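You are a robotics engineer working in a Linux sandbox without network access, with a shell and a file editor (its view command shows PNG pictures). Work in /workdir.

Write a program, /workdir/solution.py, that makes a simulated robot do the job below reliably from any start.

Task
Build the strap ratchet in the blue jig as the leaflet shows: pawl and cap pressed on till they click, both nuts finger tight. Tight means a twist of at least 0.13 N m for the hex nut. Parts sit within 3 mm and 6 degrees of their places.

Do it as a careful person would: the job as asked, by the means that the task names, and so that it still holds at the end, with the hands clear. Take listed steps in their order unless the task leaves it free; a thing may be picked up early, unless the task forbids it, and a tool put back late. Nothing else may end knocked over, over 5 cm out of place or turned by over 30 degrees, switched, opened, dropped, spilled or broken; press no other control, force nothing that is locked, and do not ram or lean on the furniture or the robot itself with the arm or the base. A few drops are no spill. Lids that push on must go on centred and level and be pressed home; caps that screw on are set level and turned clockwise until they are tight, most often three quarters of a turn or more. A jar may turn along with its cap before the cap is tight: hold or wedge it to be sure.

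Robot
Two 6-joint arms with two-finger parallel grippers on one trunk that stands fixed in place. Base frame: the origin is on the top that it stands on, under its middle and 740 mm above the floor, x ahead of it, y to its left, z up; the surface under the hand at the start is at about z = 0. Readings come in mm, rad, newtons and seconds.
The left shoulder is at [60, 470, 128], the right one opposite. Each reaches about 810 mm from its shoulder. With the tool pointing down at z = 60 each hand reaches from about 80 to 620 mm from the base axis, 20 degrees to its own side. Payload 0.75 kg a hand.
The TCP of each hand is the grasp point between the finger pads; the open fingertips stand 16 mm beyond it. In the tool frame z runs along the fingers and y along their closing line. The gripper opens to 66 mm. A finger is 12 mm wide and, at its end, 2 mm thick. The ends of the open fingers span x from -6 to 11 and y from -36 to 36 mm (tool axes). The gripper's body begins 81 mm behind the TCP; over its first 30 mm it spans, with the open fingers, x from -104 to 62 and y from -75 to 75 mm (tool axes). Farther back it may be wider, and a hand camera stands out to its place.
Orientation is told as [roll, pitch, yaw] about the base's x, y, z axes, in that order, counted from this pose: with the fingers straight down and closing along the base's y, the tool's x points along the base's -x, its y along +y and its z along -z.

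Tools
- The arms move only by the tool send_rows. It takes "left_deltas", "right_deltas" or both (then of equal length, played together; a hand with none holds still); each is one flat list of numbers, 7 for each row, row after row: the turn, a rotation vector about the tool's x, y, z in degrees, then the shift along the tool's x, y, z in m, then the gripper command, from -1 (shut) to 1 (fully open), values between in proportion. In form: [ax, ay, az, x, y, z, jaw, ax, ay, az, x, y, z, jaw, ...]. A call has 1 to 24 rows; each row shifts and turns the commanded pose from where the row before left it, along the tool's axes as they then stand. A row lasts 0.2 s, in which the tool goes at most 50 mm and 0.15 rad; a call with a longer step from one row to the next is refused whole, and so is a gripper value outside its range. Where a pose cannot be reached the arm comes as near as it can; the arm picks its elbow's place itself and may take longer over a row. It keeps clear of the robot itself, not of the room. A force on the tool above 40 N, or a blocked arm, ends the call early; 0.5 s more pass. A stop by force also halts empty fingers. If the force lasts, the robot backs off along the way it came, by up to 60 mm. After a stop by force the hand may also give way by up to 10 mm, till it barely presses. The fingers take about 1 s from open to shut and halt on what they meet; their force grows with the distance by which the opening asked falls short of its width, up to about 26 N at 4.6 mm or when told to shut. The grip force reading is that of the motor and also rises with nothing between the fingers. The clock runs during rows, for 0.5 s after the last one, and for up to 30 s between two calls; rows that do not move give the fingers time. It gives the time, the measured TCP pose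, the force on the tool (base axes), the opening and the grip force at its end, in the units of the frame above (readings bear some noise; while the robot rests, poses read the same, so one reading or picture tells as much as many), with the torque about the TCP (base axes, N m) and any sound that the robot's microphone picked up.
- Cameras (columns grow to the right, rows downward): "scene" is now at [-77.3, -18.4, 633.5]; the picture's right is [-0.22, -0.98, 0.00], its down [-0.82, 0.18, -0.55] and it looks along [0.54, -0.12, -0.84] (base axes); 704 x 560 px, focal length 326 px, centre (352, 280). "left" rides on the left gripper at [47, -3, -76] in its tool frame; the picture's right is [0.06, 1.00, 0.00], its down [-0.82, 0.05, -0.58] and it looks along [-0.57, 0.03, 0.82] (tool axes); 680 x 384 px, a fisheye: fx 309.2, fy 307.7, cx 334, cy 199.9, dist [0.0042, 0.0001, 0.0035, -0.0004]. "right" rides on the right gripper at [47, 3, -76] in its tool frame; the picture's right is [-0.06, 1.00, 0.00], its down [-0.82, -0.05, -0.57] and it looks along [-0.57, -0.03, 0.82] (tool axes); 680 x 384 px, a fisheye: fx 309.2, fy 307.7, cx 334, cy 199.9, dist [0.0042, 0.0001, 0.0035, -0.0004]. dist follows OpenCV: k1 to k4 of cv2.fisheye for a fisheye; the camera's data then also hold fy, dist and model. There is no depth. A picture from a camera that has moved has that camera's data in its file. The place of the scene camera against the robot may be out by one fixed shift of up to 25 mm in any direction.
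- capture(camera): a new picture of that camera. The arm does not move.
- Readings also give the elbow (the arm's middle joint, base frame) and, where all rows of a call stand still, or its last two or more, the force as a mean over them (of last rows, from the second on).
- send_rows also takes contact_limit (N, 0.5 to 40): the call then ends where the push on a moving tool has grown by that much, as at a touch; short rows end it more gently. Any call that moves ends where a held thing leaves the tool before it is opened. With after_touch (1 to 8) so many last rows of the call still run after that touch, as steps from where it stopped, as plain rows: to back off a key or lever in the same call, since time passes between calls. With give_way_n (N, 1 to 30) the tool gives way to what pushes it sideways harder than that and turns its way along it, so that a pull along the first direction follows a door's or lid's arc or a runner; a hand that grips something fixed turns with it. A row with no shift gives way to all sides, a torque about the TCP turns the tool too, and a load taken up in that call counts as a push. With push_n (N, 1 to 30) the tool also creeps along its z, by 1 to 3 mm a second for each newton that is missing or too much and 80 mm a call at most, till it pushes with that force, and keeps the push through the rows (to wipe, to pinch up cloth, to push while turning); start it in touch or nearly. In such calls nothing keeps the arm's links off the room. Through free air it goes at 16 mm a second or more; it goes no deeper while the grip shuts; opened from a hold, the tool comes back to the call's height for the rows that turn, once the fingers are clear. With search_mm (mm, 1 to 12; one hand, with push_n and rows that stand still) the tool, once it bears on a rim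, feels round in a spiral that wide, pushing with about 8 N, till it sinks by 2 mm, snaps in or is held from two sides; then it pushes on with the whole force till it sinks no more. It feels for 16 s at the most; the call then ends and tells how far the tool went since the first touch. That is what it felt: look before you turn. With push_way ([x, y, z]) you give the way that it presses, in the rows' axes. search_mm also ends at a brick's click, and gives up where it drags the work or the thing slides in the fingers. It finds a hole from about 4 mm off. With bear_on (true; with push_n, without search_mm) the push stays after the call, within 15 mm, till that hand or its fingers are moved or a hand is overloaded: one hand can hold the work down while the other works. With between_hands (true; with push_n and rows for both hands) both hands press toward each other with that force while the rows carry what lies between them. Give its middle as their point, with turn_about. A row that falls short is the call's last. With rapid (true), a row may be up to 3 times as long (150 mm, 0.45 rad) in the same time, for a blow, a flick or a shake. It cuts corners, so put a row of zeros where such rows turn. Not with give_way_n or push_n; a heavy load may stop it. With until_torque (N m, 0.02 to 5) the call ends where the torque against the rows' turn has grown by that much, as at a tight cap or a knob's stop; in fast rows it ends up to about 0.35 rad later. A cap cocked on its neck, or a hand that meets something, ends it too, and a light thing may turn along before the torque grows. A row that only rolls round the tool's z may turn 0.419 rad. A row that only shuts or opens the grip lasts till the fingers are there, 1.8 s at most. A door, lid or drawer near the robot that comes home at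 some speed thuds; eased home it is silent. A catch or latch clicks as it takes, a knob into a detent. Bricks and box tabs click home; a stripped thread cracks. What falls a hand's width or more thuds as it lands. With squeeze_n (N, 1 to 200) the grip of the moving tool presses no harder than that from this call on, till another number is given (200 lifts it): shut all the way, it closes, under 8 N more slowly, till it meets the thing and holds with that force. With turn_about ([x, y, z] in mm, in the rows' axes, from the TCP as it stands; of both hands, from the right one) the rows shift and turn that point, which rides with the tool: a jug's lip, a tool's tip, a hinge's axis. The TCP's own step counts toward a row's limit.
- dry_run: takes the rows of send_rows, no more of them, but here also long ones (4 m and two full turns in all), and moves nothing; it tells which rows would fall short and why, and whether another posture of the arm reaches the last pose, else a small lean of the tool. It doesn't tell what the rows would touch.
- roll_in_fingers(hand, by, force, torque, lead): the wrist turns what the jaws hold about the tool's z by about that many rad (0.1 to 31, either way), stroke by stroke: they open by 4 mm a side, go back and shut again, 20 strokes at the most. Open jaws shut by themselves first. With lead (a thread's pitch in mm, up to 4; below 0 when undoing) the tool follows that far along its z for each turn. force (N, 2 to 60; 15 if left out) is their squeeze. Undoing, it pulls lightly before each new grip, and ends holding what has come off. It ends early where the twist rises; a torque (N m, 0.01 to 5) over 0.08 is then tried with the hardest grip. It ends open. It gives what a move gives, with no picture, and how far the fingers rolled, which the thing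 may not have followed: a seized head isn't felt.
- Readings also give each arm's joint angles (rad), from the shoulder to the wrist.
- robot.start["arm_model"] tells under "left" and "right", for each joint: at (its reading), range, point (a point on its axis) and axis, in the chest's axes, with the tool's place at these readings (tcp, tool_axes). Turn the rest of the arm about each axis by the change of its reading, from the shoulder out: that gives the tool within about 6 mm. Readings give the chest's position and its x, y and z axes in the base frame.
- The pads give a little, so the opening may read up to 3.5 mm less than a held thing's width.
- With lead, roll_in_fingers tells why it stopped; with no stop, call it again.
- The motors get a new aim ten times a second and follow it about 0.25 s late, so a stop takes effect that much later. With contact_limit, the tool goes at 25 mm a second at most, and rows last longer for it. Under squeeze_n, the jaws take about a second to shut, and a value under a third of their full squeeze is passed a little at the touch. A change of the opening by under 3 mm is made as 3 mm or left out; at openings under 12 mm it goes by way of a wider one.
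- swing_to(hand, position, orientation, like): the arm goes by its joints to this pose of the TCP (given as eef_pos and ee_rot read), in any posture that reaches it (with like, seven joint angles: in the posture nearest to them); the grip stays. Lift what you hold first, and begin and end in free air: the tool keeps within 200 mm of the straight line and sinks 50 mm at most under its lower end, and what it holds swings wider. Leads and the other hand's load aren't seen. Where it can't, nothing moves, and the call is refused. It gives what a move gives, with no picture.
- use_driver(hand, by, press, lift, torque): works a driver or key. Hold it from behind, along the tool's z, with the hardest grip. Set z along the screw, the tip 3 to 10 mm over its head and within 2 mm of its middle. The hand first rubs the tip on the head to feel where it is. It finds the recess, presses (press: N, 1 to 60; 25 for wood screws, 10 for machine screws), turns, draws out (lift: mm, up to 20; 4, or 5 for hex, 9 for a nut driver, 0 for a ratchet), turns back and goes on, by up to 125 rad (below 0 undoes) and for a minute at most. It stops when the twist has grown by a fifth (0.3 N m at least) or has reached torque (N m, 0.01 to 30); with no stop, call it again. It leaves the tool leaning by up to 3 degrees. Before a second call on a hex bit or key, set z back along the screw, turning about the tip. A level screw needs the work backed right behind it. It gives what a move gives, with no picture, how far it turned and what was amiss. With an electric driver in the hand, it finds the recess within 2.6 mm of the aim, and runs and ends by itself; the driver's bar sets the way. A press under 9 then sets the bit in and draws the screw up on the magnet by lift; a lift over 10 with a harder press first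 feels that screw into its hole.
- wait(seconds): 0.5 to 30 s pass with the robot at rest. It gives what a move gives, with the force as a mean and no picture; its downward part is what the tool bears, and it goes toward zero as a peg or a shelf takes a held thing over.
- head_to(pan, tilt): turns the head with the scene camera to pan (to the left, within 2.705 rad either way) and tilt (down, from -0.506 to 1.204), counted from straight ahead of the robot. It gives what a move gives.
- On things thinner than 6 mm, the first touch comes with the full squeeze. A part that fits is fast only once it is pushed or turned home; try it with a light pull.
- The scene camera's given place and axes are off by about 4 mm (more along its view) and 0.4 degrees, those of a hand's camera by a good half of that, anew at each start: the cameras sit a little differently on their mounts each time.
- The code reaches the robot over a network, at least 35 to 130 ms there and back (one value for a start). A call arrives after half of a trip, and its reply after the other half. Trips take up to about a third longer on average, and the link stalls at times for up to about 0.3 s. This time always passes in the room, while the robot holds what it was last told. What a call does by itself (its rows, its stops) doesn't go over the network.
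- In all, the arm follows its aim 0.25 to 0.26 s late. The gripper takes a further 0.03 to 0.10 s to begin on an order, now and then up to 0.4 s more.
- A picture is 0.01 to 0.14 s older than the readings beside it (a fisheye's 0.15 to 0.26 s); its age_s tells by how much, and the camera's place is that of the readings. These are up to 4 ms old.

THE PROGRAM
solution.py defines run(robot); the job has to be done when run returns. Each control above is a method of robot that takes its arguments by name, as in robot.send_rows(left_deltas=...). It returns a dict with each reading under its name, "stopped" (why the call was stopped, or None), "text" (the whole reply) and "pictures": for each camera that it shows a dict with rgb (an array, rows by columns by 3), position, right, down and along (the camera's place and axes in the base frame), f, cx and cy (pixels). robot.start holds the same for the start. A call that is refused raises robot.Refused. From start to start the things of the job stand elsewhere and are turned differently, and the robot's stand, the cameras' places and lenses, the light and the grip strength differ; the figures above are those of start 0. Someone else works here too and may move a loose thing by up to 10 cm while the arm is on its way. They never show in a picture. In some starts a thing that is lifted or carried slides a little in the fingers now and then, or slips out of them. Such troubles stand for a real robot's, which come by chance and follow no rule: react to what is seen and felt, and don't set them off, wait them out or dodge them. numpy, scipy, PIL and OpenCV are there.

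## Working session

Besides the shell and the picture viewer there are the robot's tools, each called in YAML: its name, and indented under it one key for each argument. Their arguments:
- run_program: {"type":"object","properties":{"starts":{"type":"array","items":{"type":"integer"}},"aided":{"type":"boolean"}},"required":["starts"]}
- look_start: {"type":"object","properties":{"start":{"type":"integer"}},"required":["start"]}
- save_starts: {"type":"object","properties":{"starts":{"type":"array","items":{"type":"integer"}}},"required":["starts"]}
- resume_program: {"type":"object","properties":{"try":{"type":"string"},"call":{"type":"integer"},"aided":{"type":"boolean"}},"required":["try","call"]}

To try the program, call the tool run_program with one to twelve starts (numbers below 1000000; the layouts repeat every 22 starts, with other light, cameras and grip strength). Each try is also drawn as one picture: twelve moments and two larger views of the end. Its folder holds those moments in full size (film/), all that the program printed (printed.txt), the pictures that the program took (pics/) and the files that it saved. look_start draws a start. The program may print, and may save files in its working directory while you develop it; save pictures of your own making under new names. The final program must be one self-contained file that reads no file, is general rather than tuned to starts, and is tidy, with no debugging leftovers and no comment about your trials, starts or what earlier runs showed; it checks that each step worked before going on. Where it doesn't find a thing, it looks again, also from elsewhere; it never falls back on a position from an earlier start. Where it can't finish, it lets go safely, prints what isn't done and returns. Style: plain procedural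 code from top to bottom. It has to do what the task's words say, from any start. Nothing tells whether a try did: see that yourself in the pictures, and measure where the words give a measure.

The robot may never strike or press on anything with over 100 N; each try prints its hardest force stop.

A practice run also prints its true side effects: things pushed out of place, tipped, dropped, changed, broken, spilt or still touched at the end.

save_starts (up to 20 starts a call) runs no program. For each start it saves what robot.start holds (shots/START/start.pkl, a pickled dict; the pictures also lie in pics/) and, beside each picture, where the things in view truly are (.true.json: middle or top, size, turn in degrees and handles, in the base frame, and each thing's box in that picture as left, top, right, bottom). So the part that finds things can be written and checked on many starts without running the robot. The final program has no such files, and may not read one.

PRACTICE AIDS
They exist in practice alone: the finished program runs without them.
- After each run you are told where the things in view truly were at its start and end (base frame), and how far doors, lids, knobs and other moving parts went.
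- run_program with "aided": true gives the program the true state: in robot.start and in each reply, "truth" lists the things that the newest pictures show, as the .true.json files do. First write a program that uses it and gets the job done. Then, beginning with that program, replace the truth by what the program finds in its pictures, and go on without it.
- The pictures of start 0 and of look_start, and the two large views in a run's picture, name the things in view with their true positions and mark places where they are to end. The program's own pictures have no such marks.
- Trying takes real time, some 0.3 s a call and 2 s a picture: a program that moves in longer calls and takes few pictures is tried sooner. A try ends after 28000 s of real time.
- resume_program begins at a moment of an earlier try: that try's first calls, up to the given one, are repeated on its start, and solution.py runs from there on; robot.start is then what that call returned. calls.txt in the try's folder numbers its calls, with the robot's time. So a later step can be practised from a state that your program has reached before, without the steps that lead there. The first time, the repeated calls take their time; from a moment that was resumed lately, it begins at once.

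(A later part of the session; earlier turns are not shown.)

```bash
cd /workdir && cat src/a_geom.py src/b_parts.py
```

```text
from itertools import product
from types import SimpleNamespace

import cv2
import numpy as np
from scipy.optimize import least_squares
from scipy.spatial import ConvexHull
from scipy.spatial.transform import Rotation

# Lengths are in mm and angles in rad. A pose is a 4 x 4 matrix.

X, Y, Z = np.eye(3)


# ---------------------------------------------------------------- poses

def pose(position=(0, 0, 0), turn=(0, 0, 0)):
    """The pose with this position and this rotation (vector or matrix)."""
    T = np.eye(4)
    turn = np.asarray(turn, float)
    T[:3, :3] = turn if turn.ndim == 2 else cv2.Rodrigues(turn)[0]
    T[:3, 3] = position
    return T


def inv(T):
    return pose(-T[:3, :3].T @ T[:3, 3], T[:3, :3].T)


def apply(T, points):
    return np.asarray(points, float) @ T[:3, :3].T + T[:3, 3]


def turn_of(T):
    return Rotation.from_matrix(T[:3, :3]).as_rotvec()


def six(T):
    """Shift and rotation vector of a pose."""
    return np.r_[T[:3, 3], turn_of(T)]


def yaw_of(T):
    return np.arctan2(T[1, 0] - T[0, 1], T[0, 0] + T[1, 1])


def wrap(angle, period=2 * np.pi):
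    return (angle + period / 2) % period - period / 2


def size(v):
    return np.linalg.norm(v, axis=-1)


def unit(v):
    return v / (size(v)[..., None] + 1e-12)


def moved(T, shift):
    return pose(shift) @ T


def flat(x, y, z, yaw):
    """A level pose."""
    return pose((x, y, z), yaw * Z)


def levelled(T):
    return flat(*T[:3, 3], yaw_of(T))


def tilt_of(T):
    return np.arccos(np.clip(T[2, 2], -1, 1))


def spread(shift, turn):
    """A covariance from the standard deviations of a shift and of a turn."""
    return np.diag(np.r_[shift * np.ones(3), turn * np.ones(3)] ** 2)


# ---------------------------------------------------------------- shapes

def circle(r, x=0.0, y=0.0, n=32):
    a = np.arange(n) * 2 * np.pi / n
    return np.c_[x + r * np.cos(a), y + r * np.sin(a)]


def box(x0, x1, y0, y1):
    return np.array([[x0, y0], [x1, y0], [x1, y1], [x0, y1]], float)


def link(r0, r1, length):
    """The outline round two circles on the x axis."""
    a = np.arccos((r0 - r1) / length)
    big, small = np.linspace(a, 2 * np.pi - a, 21), np.linspace(-a, a, 17)
    return np.r_[np.c_[r0 * np.cos(big), r0 * np.sin(big)],
                 np.c_[length + r1 * np.cos(small), r1 * np.sin(small)]]


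def segment(r, gap, side):
    """What is left of a disc on one side of a slot along x."""
    a = np.arcsin(gap / 2 / r)
    a = np.linspace(a, np.pi - a, 13)
    return side * np.c_[r * np.cos(a), r * np.sin(a)]


def level(outline, z):
    return np.c_[outline, np.full(len(outline), float(z))]


def hull(points, shrink=0.2):
    """The bounding planes of the convex hull, drawn in a little."""
    planes = np.unique(ConvexHull(points).equations.round(4), axis=0)
    planes[:, -1] += shrink
    return planes


def line(a, b, faces=(0, 0, 0, 0, 0, 0)):
    """Samples of an edge: point, tangent and, where the edge shows only as an outline, its two faces' normals."""
    n = max(1, int(size(b - a) / 2 + 0.37))
    points = a + (np.arange(n)[:, None] + 0.5) / n * (b - a)
    return np.c_[points, np.tile(np.r_[unit(b - a), faces], (n, 1))]


def loop(points):
    return np.vstack([line(a, b) for a, b in zip(points, np.roll(points, -1, 0))])


def prism(outline, z0, z1, holes=(), top=None, ends=(0, 1), paint="steel"):
    """An upright solid. top: its upper outline, where that differs; ends: which of its rims show as edges."""
    rims = level(outline, z0), level(outline if top is None else top, z1)
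    edges = [loop(rims[i]) for i in ends]
    normals = unit(np.cross(np.roll(rims[0], -1, 0) - rims[0], rims[1] - rims[0]))
    for a, b, m, n in zip(*rims, normals, np.roll(normals, 1, 0)):
        edges.append(line(a, b, np.r_[m, n] * (m @ n > 0.85)))
    edges += [loop(level(hole, (z0, z1)[i])) for hole in holes for i in ends]
    corners = np.vstack(rims)
    return dict(corners=corners, planes=hull(corners), holes=[hull(hole, -0.2) for hole in holes],
                edges=np.vstack(edges), paint=paint)


def block(corners):
    """A convex solid that only hides what lies behind it."""
    corners = np.array(corners, float)
    return dict(corners=corners, planes=hull(corners), holes=[], edges=np.zeros((0, 12)), paint="black")


def rod(r, z0, z1, x=0.0, y=0.0, chamfer=0.0, paint="steel"):
    """The solids of a round pin with a chamfered tip."""
    if not chamfer:
        return [prism(circle(r, x, y), z0, z1, paint=paint)]
    return [prism(circle(r, x, y), z0, z1 - chamfer, paint=paint),
            prism(circle(r, x, y), z1 - chamfer, z1, top=circle(r - chamfer, x, y), ends=(1,), paint=paint)]


def shape(solids, marks=()):
    """A part: its solids, and its edges together with those of flat marks on it."""
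    return dict(solids=solids, edges=np.vstack([s["edges"] for s in solids] + [loop(m) for m in marks]),
                corners=np.vstack([s["corners"] for s in solids]))


def hidden(points, eye, things):
    """Which of the points the things, pairs of shape and pose, hide from the eye."""
    result = np.zeros(len(points), bool)
    for part, T in things:
        start = apply(inv(T), eye)
        rays = apply(inv(T), points) - start
        ways = unit(rays)
        for solid in part["solids"]:
            middle = (solid["corners"].min(0) + solid["corners"].max(0)) / 2
            near = size(np.cross(ways, middle - start)) < size(solid["corners"] - middle).max()
            near = np.flatnonzero(near & ~result)
            if not len(near):
                continue
            planes = solid["planes"]
            rate = rays[near] @ planes[:, :3].T + 1e-12
            t = -(planes[:, :3] @ start + planes[:, 3]) / rate
            enter = np.where(rate < 0, t, 0).max(1).clip(0)
            leave = np.where(rate > 0, t, 1).min(1).clip(None, 1)
            hit = enter < leave
            for hole in solid["holes"]:
                a, b = (((start + k[:, None] * rays[near])[:, :2] @ hole[:, :2].T + hole[:, 2]).max(1) < 0
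                        for k in (enter, leave))
                hit &= ~(a & b)
            result[near[hit]] = True
    return result


# ---------------------------------------------------------------- pictures

def camera_pose(picture):
    axes = np.array([picture["right"], picture["down"], picture["along"]], float).T
    return pose(picture["position"], Rotation.from_matrix(axes).as_matrix())


def pixels(picture, points):
    """Where points, given in the camera's axes, lie in the picture."""
    if picture.get("model") == "fisheye":
        r = np.hypot(points[..., 0], points[..., 1]) + 1e-9
        a, k = np.arctan2(r, points[..., 2]), picture["dist"]
        scale = a * (1 + a * a * (k[0] + a * a * (k[1] + a * a * (k[2] + a * a * k[3])))) / r
    else:
        scale = 1 / np.maximum(points[..., 2], 1e-3)
    focal = [picture["f"], picture.get("fy", picture["f"])]
    return points[..., :2] * scale[..., None] * focal + [picture["cx"], picture["cy"]]


def sample(image, uv):
    """The image's values at these places; nothing outside it."""
    places = uv.reshape(-1, 2).astype(np.float32)
    count = len(places)
    places = np.r_[places, np.zeros((-count % 1024 or 1024, 2), np.float32)].reshape(-1, 1024, 2)
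    values = cv2.remap(image, places, None, cv2.INTER_LINEAR)
    return values.reshape(-1, *image.shape[2:])[:count].reshape(uv.shape[:-1] + image.shape[2:])


def in_picture(picture, uv, margin=4):
    height, width = picture["rgb"].shape[:2]
    inside = (uv > margin).all(-1) & (uv[..., 0] < width - 1 - margin) & (uv[..., 1] < height - 1 - margin)
    if picture.get("model") == "fisheye":
        inside &= size(uv - [picture["cx"], picture["cy"]]) < 322
    return inside


def prepare(picture):
    """Adds the picture's brightness and colour as three planes, scaled by its overall brightness."""
    rgb = cv2.GaussianBlur(picture["rgb"].astype(np.float32), (0, 0), 0.5)
    red, green, blue = np.moveaxis(rgb / (np.median(rgb) + 10), -1, 0)
    tones = np.dstack([(red + green + blue) / 3, 1.2 * (red - green), 1.2 * (green - blue)])
    return dict(picture, tones=tones.astype(np.float32))


def visible_edges(picture, part, T, others):
    """Points and tangents, in the part's axes, of the edges that show when it stands at T before the camera."""
    edges = part["edges"]
    sight = apply(inv(T), np.zeros(3)) - edges[:, :3]
    edges = edges[(sight * edges[:, 6:9]).sum(1) * (sight * edges[:, 9:12]).sum(1) <= 0]
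    points = apply(T, edges[:, :3])
    keep = in_picture(picture, pixels(picture, points)) & (points[:, 2] > 10)
    keep &= size(np.cross(unit(points), edges[:, 3:6] @ T[:3, :3].T)) > 0.25
    edges, points = edges[keep], points[keep]
    edges = edges[~hidden(points, np.zeros(3), [(part, T)] + list(others))]
    return edges[:, :3], edges[:, 3:6]


def project_edges(picture, T, points, tangents):
    """The edge samples' places in the picture and their normals there."""
    uv = pixels(picture, apply(T, points))
    along = unit(pixels(picture, apply(T, points + 0.2 * tangents)) - uv)
    return uv, along[:, ::-1] * [1, -1]


def edge_steps(picture, uv, normals, reach, keep=3):
    """Offsets along each normal, in pixels, and strengths of the strongest changes in the picture."""
    offsets = np.arange(-reach - 1, reach + 1.01, 0.5)
    across = uv[:, None] + offsets[:, None] * normals[:, None]
    along = (normals[:, ::-1] * [1, -1])[:, None]
    profile = sum(sample(picture["tones"], across + k * along) for k in (-1.5, -0.5, 0.5, 1.5)) / 4
    change = size(profile[:, 3:] - profile[:, :-3])
    before, here, after = change[:, :-2], change[:, 1:-1], change[:, 2:]
    light = (profile[:, 4:-1, 0] + profile[:, 1:-4, 0]) / 2 + 0.3
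    peaks = np.where((here > before) & (here >= after), here / light, 0)
    places = offsets[1:-4] + 0.75 + 0.25 * (after - before) / np.maximum(2 * here - before - after, 1e-6)
    best = np.argsort(-peaks, 1)[:, :keep]
    return np.take_along_axis(places, best, 1), np.take_along_axis(peaks, best, 1)


def edge_weight(strength):
    return np.clip((strength - 0.03) / 0.12, 0, 1) * np.clip(strength / 0.4, 0.3, 1) ** 0.5


def edge_rates(picture, T, points, normals):
    """How far each sample moves along its normal for a small shift and turn of the part in its own axes."""
    base = pixels(picture, apply(T, points))
    rates = np.stack([((pixels(picture, apply(T, points + 0.1 * axis)) - base) * normals).sum(1) / 0.1
                      for axis in (X, Y, Z)], 1)
    return np.c_[rates, np.cross(points, rates)]


def refine(picture, part, T, others, expected, doubt, reaches=(5, 3, 2)):
    """Fits the part's edges to the picture, from T. expected, doubt: the pose known beforehand and its
    covariance in the part's axes. Returns the pose, its covariance and the share of edges that were found."""
    firm = np.linalg.inv(doubt)
    total, found = firm, 0.0
    for reach in reaches:
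        points, tangents = visible_edges(picture, part, T, others)
        if len(points) < 8:
            return T, doubt, 0.0
        uv, normals = project_edges(picture, T, points, tangents)
        places, strengths = edge_steps(picture, uv, normals, reach)
        rates, weights = edge_rates(picture, T, points, normals), edge_weight(strengths)
        off, step = six(inv(expected) @ T), np.zeros(6)
        for width in np.geomspace(0.6 * reach, max(0.2 * reach, 0.5), 6):
            miss = places - (rates @ step)[:, None]
            odds = weights * np.exp(-0.5 * (miss / width) ** 2)
            odds *= odds / (odds.sum(1, keepdims=True) + 0.05) / width ** 2 * 0.3
            total = firm + rates.T @ (odds.sum(1)[:, None] * rates)
            step += np.linalg.solve(total, rates.T @ (odds * miss).sum(1) - firm @ (off + step))
        T = T @ pose(step[:3], step[3:])
        found = ((np.abs(miss) < 1.0) & (strengths > 0.06)).any(1).mean()
    return T, np.linalg.inv(total), found


# ---------------------------------------------------------------- the parts
# A part's origin is under its bore. The jig's origin is on the table under its socket, with x toward the handle end.

def jig_shape():
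    solids = [prism(box(-134.3, 149.1, -39.7, 39.7), 0, 10, paint="blue"),
              prism(circle(20.9), 10, 14.5, ends=(0,), paint="blue"),
              prism(circle(20.9), 14.5, 24, holes=[circle(15.4)], ends=(1,), paint="blue"),
              prism(box(-115.7, -83.6, -24.7, 24.7), 10, 32.6, paint="blue"),
              prism(box(99.4, 130.4, -24.7, 24.7), 10, 24.5, paint="blue")]
    for side in (1, -1):
        solids += rod(2.9, 32.6, 39.7, -100, side * 19.15, 1.9) + rod(2.9, 24.5, 31.6, 115, side * 19.15, 1.9)
        solids += [prism(circle(4.56, x, side * 31), 10, 12.1, ends=(1,)) for x in (-124.6, 140.2)]
    return shape(solids, [level(circle(15.4), 14.5), level(box(-77, -26.9, -38, -25.8), 11),
                          level(box(34.8, 84.9, -38, -25.8), 11)])


def spool_shape():
    solids = [prism(circle(15), 0, 4)]
    for side in (1, -1):
        half = segment(10.5, 5, side)
        solids += [prism(half, 4, 95, ends=(0,)), prism(half, 95, 98, top=segment(9.3, 7, side), ends=(1,))]
    return shape(solids)


def wheel_shape():
    a = np.arange(14) * np.pi / 7
    teeth = np.c_[24.5 * np.cos(a), 24.5 * np.sin(a), 20.8 * np.cos(a + 0.025), 20.8 * np.sin(a + 0.025)]
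    return shape([prism(teeth.reshape(-1, 2), 0, 4, holes=[segment(11.07, 3, side) for side in (1, -1)])])


JIG = jig_shape()
SHAPES = {
    "spool": spool_shape(),
    "lower handle arm": shape([prism(link(20, 15, 115), 0, 4, holes=[circle(11)]), prism(box(26, 62, -9, 9), 4, 6)]
                              + rod(5.6, 4, 93, 115)),
    "wheel": wheel_shape(),
    "lower frame plate": shape([prism(link(21, 15, 100), 0, 4, holes=[circle(11)], paint="brass"),
                                prism(box(20, 24, -17, 17), 4, 58, paint="brass")] + rod(5.7, 4, 76, 100)),
    "grip": shape([prism(circle(14), 0, 70, holes=[circle(6.3)], paint="orange")]),
    "sleeve": shape([prism(circle(9.5), 0, 54, holes=[circle(6.3)], paint="brass")]),
    "upper frame plate": shape([prism(link(21, 15, 100), 0, 4, holes=[circle(11), circle(6.25, 100)], paint="brass")]
                               + rod(2.5, 4, 14, 55, -4)),
    "upper handle arm": shape([prism(link(20, 15, 115), 0, 4, holes=[circle(11), circle(6.25, 115)])]),
    "cap": shape([prism(circle(15.5), 0, 11, paint="black"),
                  prism(circle(15.5), 11, 13, top=circle(12), ends=(), paint="black")]),
    "pawl": shape([prism(circle(8.7), 0, 13, holes=[circle(3.1)], paint="red"),
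                   prism(np.array([[0.7, -6.6], [28.4, -13.2], [27.1, -7.2], [5.2, 5.3]]), 0, 4, paint="red")]),
    "nut": shape([prism(circle(10.97, n=6), 0, 12, holes=[circle(6.2)])]),
}


# ---------------------------------------------------------------- the gripper, in the tool's axes

def finger_shape(side):
    blade = [(9.6, -0.5, 16.5), (-1.8, -0.5, 16.5), (9.6, 2.5, 16.5), (-1.8, 2.5, 16.5),
             (21, 3, -45), (21, 29, -45), (-19.5, 3, -45), (-19.5, 29, -45)]
    root = [(x, y, z) for x, z in ((-19.5, -45), (21, -36), (28, -44), (28, -55), (15, -81), (-35, -81))
            for y in (4, 30)]
    return shape([block(np.array(corners) * [1, side, 1]) for corners in (blade, root)])


def fingertips_shape(opening):
    outline = np.array([(13.15, 9.75, -5), (9.08, 0, 15.8), (-1.27, 0, 15.8), (-8.5, 1.5, -10)]) + opening / 2 * Y
    edges = [line(a, b) for tip in (outline, outline * [1, -1, 1]) for a, b in zip(tip, tip[1:])]
    return dict(solids=[], edges=np.vstack(edges), corners=outline)


FINGERS = {side: finger_shape(side) for side in (1, -1)}
BODY = shape([block(list(product(x, y, z))) for x, y, z in (((-45, 62), (-75, 75), (-81, -120)),
                                                            ((-104, -45), (-35, 35), (-90, -140)),
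                                                            ((34, 60), (-16, 16), (-66, -81)),
                                                            ((-40, 40), (-40, 40), (-120, -240)))])


def fingers(T, opening):
    """The two fingers, as pairs of shape and pose, of a tool at T."""
    return [(FINGERS[side], T @ pose(side * opening / 2 * Y)) for side in (1, -1)]


def skin(part, step):
    """Points all over a shape, about `step` apart."""
    points = []
    for solid in part["solids"]:
        for a, b, c in solid["corners"][ConvexHull(solid["corners"]).simplices]:
            k = np.linspace(0, 1, int(2 * max(size(a - b), size(a - c)) / step) + 2)
            points += [a + u * (b - a) + v * (c - a) for u in k for v in k if u + v < 1.001]
    points = np.array(points)
    return points[np.unique((points / step * 1.4).round(), axis=0, return_index=True)[1]]


FINGER_SKIN, BODY_SKIN = skin(FINGERS[1], 5), skin(BODY, 12)
LEAFLET = shape([block([(x, y, z) for x in (-210, 210) for y, z in ((-97, 0), (37, 265), (97, 0))])])


def gripper_points(opening):
    finger = FINGER_SKIN + opening / 2 * Y
    return np.vstack([finger, finger * [1, -1, 1], BODY_SKIN])


def clearance(points, things, enough=30.0):
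    """How far the points stay from the things, pairs of shape and pose, up to `enough`."""
    for part, T in things:
        local = apply(inv(T), points)
        for solid in part["solids"]:
            near = ((local > solid["corners"].min(0) - enough) & (local < solid["corners"].max(0) + enough)).all(1)
            if near.any():
                enough = min(enough, (local[near] @ solid["planes"][:, :3].T + solid["planes"][:, 3]).max(1).min())
    return enough
```

```bash
cd /workdir && cat src/c_arm.py src/d_look.py src/z_dev.py
```

```text
# ---------------------------------------------------------------- the arms
# The joints' zero points are off by some degrees. `told` poses are as the robot reads and takes them; all other poses
# are corrected by the offsets that calibrate() finds.

UPPER_ARM, FOREARM, HAND = 305.94, 299.9, 199.7
DOWN = np.diag([-1.0, 1, -1])
OPEN = 66.0

robot = None
arms = {}
cell = SimpleNamespace()


class Trouble(Exception):
    """A step did not go as it should."""


def forward(arm, q):
    """The tool's pose at these joint angles."""
    return (pose(arm.shoulder, q[0] * Z) @ pose(turn=q[1] * Y) @ pose(UPPER_ARM * Z, q[2] * Y)
            @ pose(FOREARM * Z, q[3] * Z) @ pose(turn=q[4] * Y) @ pose(HAND * Z, q[5] * Z))


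def joints(arm, T):
    """The joint angles, elbow up, for a pose of the tool."""
    wrist = T[:3, 3] - HAND * T[:3, 2] - arm.shoulder
    far, waist, slope = size(wrist), np.arctan2(wrist[1], wrist[0]), np.arctan2(size(wrist[:2]), wrist[2])
    upper = slope - np.arccos(min((UPPER_ARM ** 2 + far ** 2 - FOREARM ** 2) / (2 * UPPER_ARM * far), 1))
    fore = slope + np.arccos(min((FOREARM ** 2 + far ** 2 - UPPER_ARM ** 2) / (2 * FOREARM * far), 1))
    R = (pose(turn=waist * Z) @ pose(turn=fore * Y))[:3, :3].T @ T[:3, :3]
    return np.array([waist, upper, fore - upper, np.arctan2(R[1, 2], R[0, 2]), np.arccos(np.clip(R[2, 2], -1, 1)),
                     np.arctan2(R[2, 1], -R[2, 0])])


def reachable(arm, T):
    q = joints(arm, T)
    return q[1] < 1.36 and 0.3 < q[2] < 2.8 and abs(q[3]) < 1.5 and 0.3 < q[4] < 2.1 and abs(q[5]) < 2.9


def told_pose(reply, hand):
    return pose(reply[hand + "_eef_pos"], Rotation.from_euler("xyz", reply[hand + "_ee_rot"]).as_matrix() @ DOWN)


def tool(arm):
    """Where the tool is."""
    return forward(arm, joints(arm, arm.told) + arm.offsets)


def goal(arm):
    """Where the tool is asked to be."""
    return forward(arm, joints(arm, arm.aim) + arm.offsets)


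def set_up(start):
    for hand in ("left", "right"):
        told = told_pose(start, hand)
        shoulder = start["chest position"] + np.array(start["arm_model"][hand]["point"][1], float)
        mount = inv(told) @ camera_pose(start["pictures"][hand])
        arms[hand] = SimpleNamespace(hand=hand, side=np.sign(shoulder[1]), shoulder=shoulder, told=told, aim=told,
                                     offsets=np.zeros(6), told_mount=mount, mount=mount, jaw=OPEN,
                                     opening=start[hand + "_width"], held=None, grasp=None)


def take_in(reply, arm=None):
    """Notes the readings of a reply. Returns whether the arm's move was cut short."""
    for each in arms.values():
        each.told, each.opening = told_pose(reply, each.hand), reply[each.hand + "_width"]
        each.force = np.array(reply[each.hand + "_force"], float)
    cell.reply = reply
    short = bool(reply["stopped"]) or any("out of reach" in key for key in reply)
    if short and arm:
        arm.aim = arm.told
    return short


def rows_for(arm, start, aims):
    rows = []
    for a, b in zip([start] + aims, aims):
        step = six(inv(a) @ b)
        rows += [*np.degrees(step[3:]), *step[:3] / 1000, 2 * arm.jaw / OPEN - 1]
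    return {arm.hand + "_deltas": [float(value) for value in rows]}


def send(arm, path, **options):
    """Leads the tool through these poses, one to a row. Returns whether it went all the way."""
    aims = [forward(arm, joints(arm, T) - arm.offsets) for T in path]
    while aims:
        reply = robot.send_rows(**rows_for(arm, arm.aim, aims[:24]), **options)
        arm.aim, aims = aims[:24][-1], aims[24:]
        if take_in(reply, arm):
            return False
    return True


def straight(a, b, step=30.0):
    """Poses along the straight line from a to b."""
    turn = turn_of(inv(a) @ b)
    n = int(max(size(b[:3, 3] - a[:3, 3]) / step, size(turn) / 0.12)) + 1
    return [moved(a @ pose(turn=turn * k / n), (b[:3, 3] - a[:3, 3]) * k / n) for k in range(1, n + 1)]


def sweep(arm, a, b, step=36.0):
    """Poses from a to b by an even turn of the joints, at an evenly changing height."""
    qa, qb = joints(arm, a), joints(arm, b)
    path = [a]
    for k in np.linspace(0, 1, 61)[1:]:
        T = forward(arm, qa + k * (qb - qa))
        path.append(moved(T, (a[2, 3] + k * (b[2, 3] - a[2, 3]) - T[2, 3]) * Z))
    steps = [six(inv(p) @ q) for p, q in zip(path, path[1:])]
    effort = np.cumsum([0] + [max(size(s[:3]) / step, size(s[3:]) / 0.12) + 1e-6 for s in steps])
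    poses = []
    for k in np.interp(np.linspace(0, effort[-1], int(effort[-1]) + 2)[1:], effort, np.arange(61)):
        i = min(int(k), 59)
        poses.append(path[i] @ pose(steps[i][:3] * (k - i), steps[i][3:] * (k - i)))
    return poses


def move(arm, T, step=30.0, **options):
    return send(arm, straight(goal(arm), T, step), **options)


def shift(arm, by, step=30.0, **options):
    return move(arm, moved(goal(arm), by), step, **options)


def set_jaw(arm, opening, **options):
    arm.jaw = float(np.clip(opening, 0, OPEN))
    send(arm, [goal(arm)] * 2, **options)


def raised(arm, T, height):
    """The pose above T at this height, drawn in toward the shoulder as far as the arm needs."""
    T = moved(T, max(height - T[2, 3], 0) * Z)
    inward = unit((arm.shoulder - T[:3, 3]) * [1, 1, 0])
    while joints(arm, T)[2] < 0.25:
        T = moved(T, 3 * inward)
    return T


def travel(arm, T, height=190.0):
    """Goes up, across at a safe height and down to T."""
    start = goal(arm)
    a, b = raised(arm, start, height), raised(arm, T, height)
    if not send(arm, straight(start, a) + sweep(arm, a, b) + straight(b, T, 20)):
        raise Trouble(f"the {arm.hand} arm was stopped on its way")


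def park(arm):
    travel(arm, pose(arm.shoulder * [1, 1, 0] + (230, arm.side * 110, 260), Rotation.from_euler("z", arm.side * 0.45).as_matrix() @ DOWN))


def settle(arm, T, point=np.zeros(3), within=0.6, height=2.0, tries=6):
    """Works against the joints' friction till `point`, in the tool's axes, is where it would be with the tool at T."""
    drag_up, drag_down = np.array([[3, 4, 7, 3.5, 3, 3], [3, 21, 5, 3.5, 3, 3]]) / 1000
    for _ in range(tries):
        q = joints(arm, tool(arm))
        miss, need = apply(T, point) - apply(tool(arm), point), joints(arm, T) - q
        square = size(turn_of(inv(T) @ tool(arm))) < 0.012
        if size(miss[:2]) < within and abs(miss[2]) < height and square:
            return True
        if abs(miss[2]) < height and square and size(miss[:2]) < 2:
            need[:] = 0
        need[np.abs(need) < [0.002, 0.003, 0.003, 0, 0, 0.003]] = 0
        rest = apply(T, point) - apply(forward(arm, q + need), point)
        rates = [apply(forward(arm, q + need + 1e-3 * e), point) - apply(forward(arm, q + need), point)
                 for e in np.eye(6)[3:5]]
        need[3:5] += np.linalg.lstsq(np.array(rates).T[:2] * 1e3, rest[:2], rcond=0.2)[0]
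        pull = joints(arm, goal(arm)) - q
        pull = np.where(need > 0.001, np.maximum(pull, drag_up), np.where(need < -0.001, np.minimum(pull, -drag_down), pull))
        if not move(arm, forward(arm, q + pull + 0.85 * need)):
            return False
    return False


# ---------------------------------------------------------------- measuring

def look(arm):
    """A new picture of the hand's camera, with the camera's pose and the fingers that hide a part of it."""
    picture = prepare(robot.capture(camera=arm.hand)["pictures"][arm.hand])
    arm.told = camera_pose(picture) @ inv(arm.told_mount)
    return dict(picture, eye=tool(arm) @ arm.mount, cover=fingers(inv(arm.mount), arm.opening))


def before_camera(picture, things):
    return picture["cover"] + [(part, inv(picture["eye"]) @ T) for part, T in things]


def measure(picture, part, T, doubt, others=(), reaches=(5, 3, 2), start=None):
    """Fits a part that is expected at T. Returns its pose, the covariance and the share of its edges found."""
    view = inv(picture["eye"])
    fit, covariance, found = refine(picture, part, view @ (T if start is None else start),
                                    before_camera(picture, others), view @ T, doubt, reaches)
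    return picture["eye"] @ fit, covariance, found


def gradients(picture):
    """The products of the picture's slopes, from which the contrast across any direction follows."""
    if "slopes" not in picture:
        soft = cv2.GaussianBlur(picture["tones"], (0, 0), 1.2)
        gx, gy = (cv2.Sobel(soft, cv2.CV_32F, *order) / 8 for order in ((1, 0), (0, 1)))
        picture["slopes"] = np.dstack([(gx * gx).sum(2), 2 * (gx * gy).sum(2), (gy * gy).sum(2)])
    return picture["slopes"]


def search(picture, part, guesses, reach, others=()):
    """Slides each guess over the picture by up to `reach` pixels. Returns scores and poses, the best first."""
    steps = np.arange(-reach, reach + 1, 2.0)
    slides = np.array(list(product(steps, steps)))
    cover, results = before_camera(picture, others), []
    for guess in guesses:
        T = inv(picture["eye"]) @ guess
        points, tangents = visible_edges(picture, part, T, cover)
        if len(points) < 8:
            continue
        some = np.linspace(0, len(points) - 1, min(len(points), 130)).astype(int)
        uv, n = project_edges(picture, T, points[some], tangents[some])
        slopes = sample(gradients(picture), uv + slides[:, None])
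        contrast = np.sqrt(np.einsum("ijk,jk->ij", slopes, np.c_[n[:, 0] ** 2, n.prod(1), n[:, 1] ** 2]).clip(0))
        scores = (contrast / (contrast + 0.03)).mean(1)
        middle = apply(T, points.mean(0))
        ways = np.cross(unit(middle), [X, Y])
        rates = pixels(picture, middle + np.cross(ways, middle) * 1e-3) - pixels(picture, middle)
        turn = np.linalg.solve(rates.T * 1e3, slides[scores.argmax()]) @ ways
        results.append((scores.max(), picture["eye"] @ pose(turn=turn) @ T))
    return sorted(results, key=lambda result: -result[0])


def nearer(picture, T, middle, factor):
    """The pose with its point `middle` at another distance from the camera."""
    return moved(T, (apply(T, middle) - picture["eye"][:3, 3]) * (factor - 1))


# ---------------------------------------------------------------- calibration

def viewpoint(arm, point, yaw, distance, lean=0.0, aside=0.0, slant=0.3):
    """The tool pose from which the camera sees the point at this distance, `slant` rad off the tool's axis."""
    R = Rotation.from_euler("xyz", (aside, -lean, yaw)).as_matrix() @ DOWN
    return pose(point - R @ (arm.mount[:3, 3] + distance * np.array([-np.sin(slant), 0, np.cos(slant)])), R)


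def bearing(arm, point):
    return np.arctan2(*(point - arm.shoulder)[1::-1])


def find_mount(arm, pictures):
    """Finds the camera's place on the gripper from the open fingertips."""
    tips, told, results = fingertips_shape(arm.opening), inv(arm.told_mount), []
    for picture in pictures:
        picture = dict(picture, eye=np.eye(4), cover=[])
        guess = search(picture, tips, [moved(told, k * Z) for k in (-6, -3, 0, 3, 6)], 22)[0][1]
        guess = pose(guess[:3, 3], told[:3, :3])
        fit, _, found = measure(picture, tips, told, spread(3.5, 0.003), reaches=(6, 4, 2), start=guess)
        results.append((found, six(inv(told) @ fit)))
    fit = np.median([fit for found, fit in results if found >= np.median([r[0] for r in results])], 0)
    arm.tip_mount = arm.mount = inv(told @ pose(fit[:3], fit[3:]))


def fit_arms():
    """Fits the joints' offsets, the cameras' mounts and the jig's pose to all the sightings of the jig."""
    doubts = np.r_[25, 25, 3, 0.1, np.tile([0.015] * 3 + [0.04] * 3 + [0.5] * 3 + [0.003] * 3, 2)]

    def unpack(u):
        v = u * doubts
        cell.jig = flat(*(cell.jig_guess[:3, 3] + v[:3]), yaw_of(cell.jig_guess) + v[3])
        for arm, w in zip(arms.values(), v[4:].reshape(2, 12)):
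            arm.offsets, arm.mount = w[:6], getattr(arm, "tip_mount", arm.told_mount) @ pose(w[6:9], w[9:])

    def misses(u):
        unpack(u)
        return np.concatenate([u] + [
            weight @ six(inv(forward(arms[hand], q + arms[hand].offsets) @ arms[hand].mount @ seen) @ cell.jig)
            for hand, q, seen, weight in cell.sightings])

    unpack(least_squares(misses, np.zeros(len(doubts)), loss="soft_l1", f_scale=2, max_nfev=12).x)


def sight_jig(arm, picture, sure):
    """Adds the jig's pose in this picture to the sightings."""
    turns, factors = ((0,), (1,)) if sure else (np.arange(-3, 4) * 0.03, (0.93, 0.965, 1, 1.035, 1.07))
    guesses = [nearer(picture, cell.jig @ pose(turn=a * Z), 15 * Z, k) for a in turns for k in factors]
    fits = [measure(picture, JIG, T, spread(20, 0.15), reaches=(7, 5, 3, 2))
            for _, T in search(picture, JIG, guesses, 30 if sure else 64)[:3]]
    T, covariance, found = max(fits, key=lambda fit: fit[2], default=(None, None, 0))
    if found > 0.6:
        weight = np.linalg.cholesky(np.linalg.inv(covariance + spread(0.5, 0.003))).T
        cell.sightings.append((arm.hand, joints(arm, arm.told), inv(picture["eye"]) @ T, weight))
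        fit_arms()
    return found > 0.6


def calibrate(arm):
    """Looks at the jig from several sides to learn the arm's offsets."""
    pictures, seen = [], 0
    for yaw, lean, aside, distance in ((0, 0, 0, 290), (0.9, 0.2, 0, 240), (0.3, -0.15, 0.3, 220), (-0.9, 0.2, 0, 240),
                                       (-0.3, 0.5, -0.3, 220), (0, 0.1, 0, 200)):
        middle = apply(cell.jig, (7, 0, 15))
        heading = bearing(arm, middle) / 2
        for more in np.arange(0, 0.8, 0.1):
            T = viewpoint(arm, middle, heading + yaw, distance, lean, aside)
            T = pose(middle, more * np.cross(unit((middle - arm.shoulder) * [1, 1, 0]), Z)) @ moved(T, -middle)
            T = raised(arm, T, 150)
            if reachable(arm, T):
                break
        else:
            continue
        travel(arm, T, 170)
        pictures.append(look(arm))
        seen += sight_jig(arm, pictures[-1], seen > 1)
    find_mount(arm, pictures)
    fit_arms()
    if seen < 3:
        raise Trouble(f"the {arm.hand} camera does not find the jig")


# ================================================================ DEV ONLY
import pickle as _pk, os as _os, time as _time
np.set_printoptions(precision=2, suppress=True, linewidth=200)
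DEG = np.array([1, 1, 1, 57.3, 57.3, 57.3])
LOG = []


class Logged:
    def __init__(s, r):
        s.r = r; s.start = r.start; s.Refused = r.Refused; s.n = 0; s.truth = r.start.get("truth"); s.clock = r.start["clock"]
        LOG.append(("start", {}, r.start))

    def __getattr__(s, name):
        def call(**k):
            reply = getattr(s.r, name)(**k)
            s.n += 1
            LOG.append((name, k, reply))
            if reply.get("truth"): s.truth = reply["truth"]
            s.clock = reply.get("clock", s.clock)
            if name != "dry_run" and (reply.get("stopped") or any("reach" in key for key in reply)):
                print("   !!", s.n, name, reply.get("stopped"), [(key, reply[key]) for key in reply if "reach" in key])
            for key in reply:
                if "sound" in key or "hear" in key: print("   SOUND", s.n, key, reply[key])
            return reply
        return call


def say(*a):
    print("[%d %.0fs]" % (robot.n, robot.clock), *a)


def checkpoint(name):
    _pk.dump(dict(arms=arms, cell=cell, n=robot.n), open("ck_%s.pkl" % name, "wb"))
    say("checkpoint", name)


def restore(path):
    d = _pk.load(open(path, "rb")); arms.update(d["arms"]); cell.__dict__.update(d["cell"].__dict__); robot.n = d["n"]


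def keep(tag, picture, **k):
    LOG.append(("keep", tag, dict({a: b for a, b in picture.items() if a not in ("tones", "slopes", "cover", "paints")}, n=robot.n,
                                  arms=_pk.loads(_pk.dumps(arms)), **k)))


def run(real):
    global robot
    import sys
    robot = Logged(real); out = sys.stdout; sys.stdout = open("log.txt", "w", buffering=1); t0 = _time.time()
    try:
        trial()
    except Exception:
        import traceback; print(traceback.format_exc())
    say("end", "wall %.0f cpu %.0f" % (_time.time() - t0, _time.process_time()))
    sys.stdout = out; print(open("log.txt").read()[-150:])
    _pk.dump(LOG, open("log.pkl", "wb"))
```

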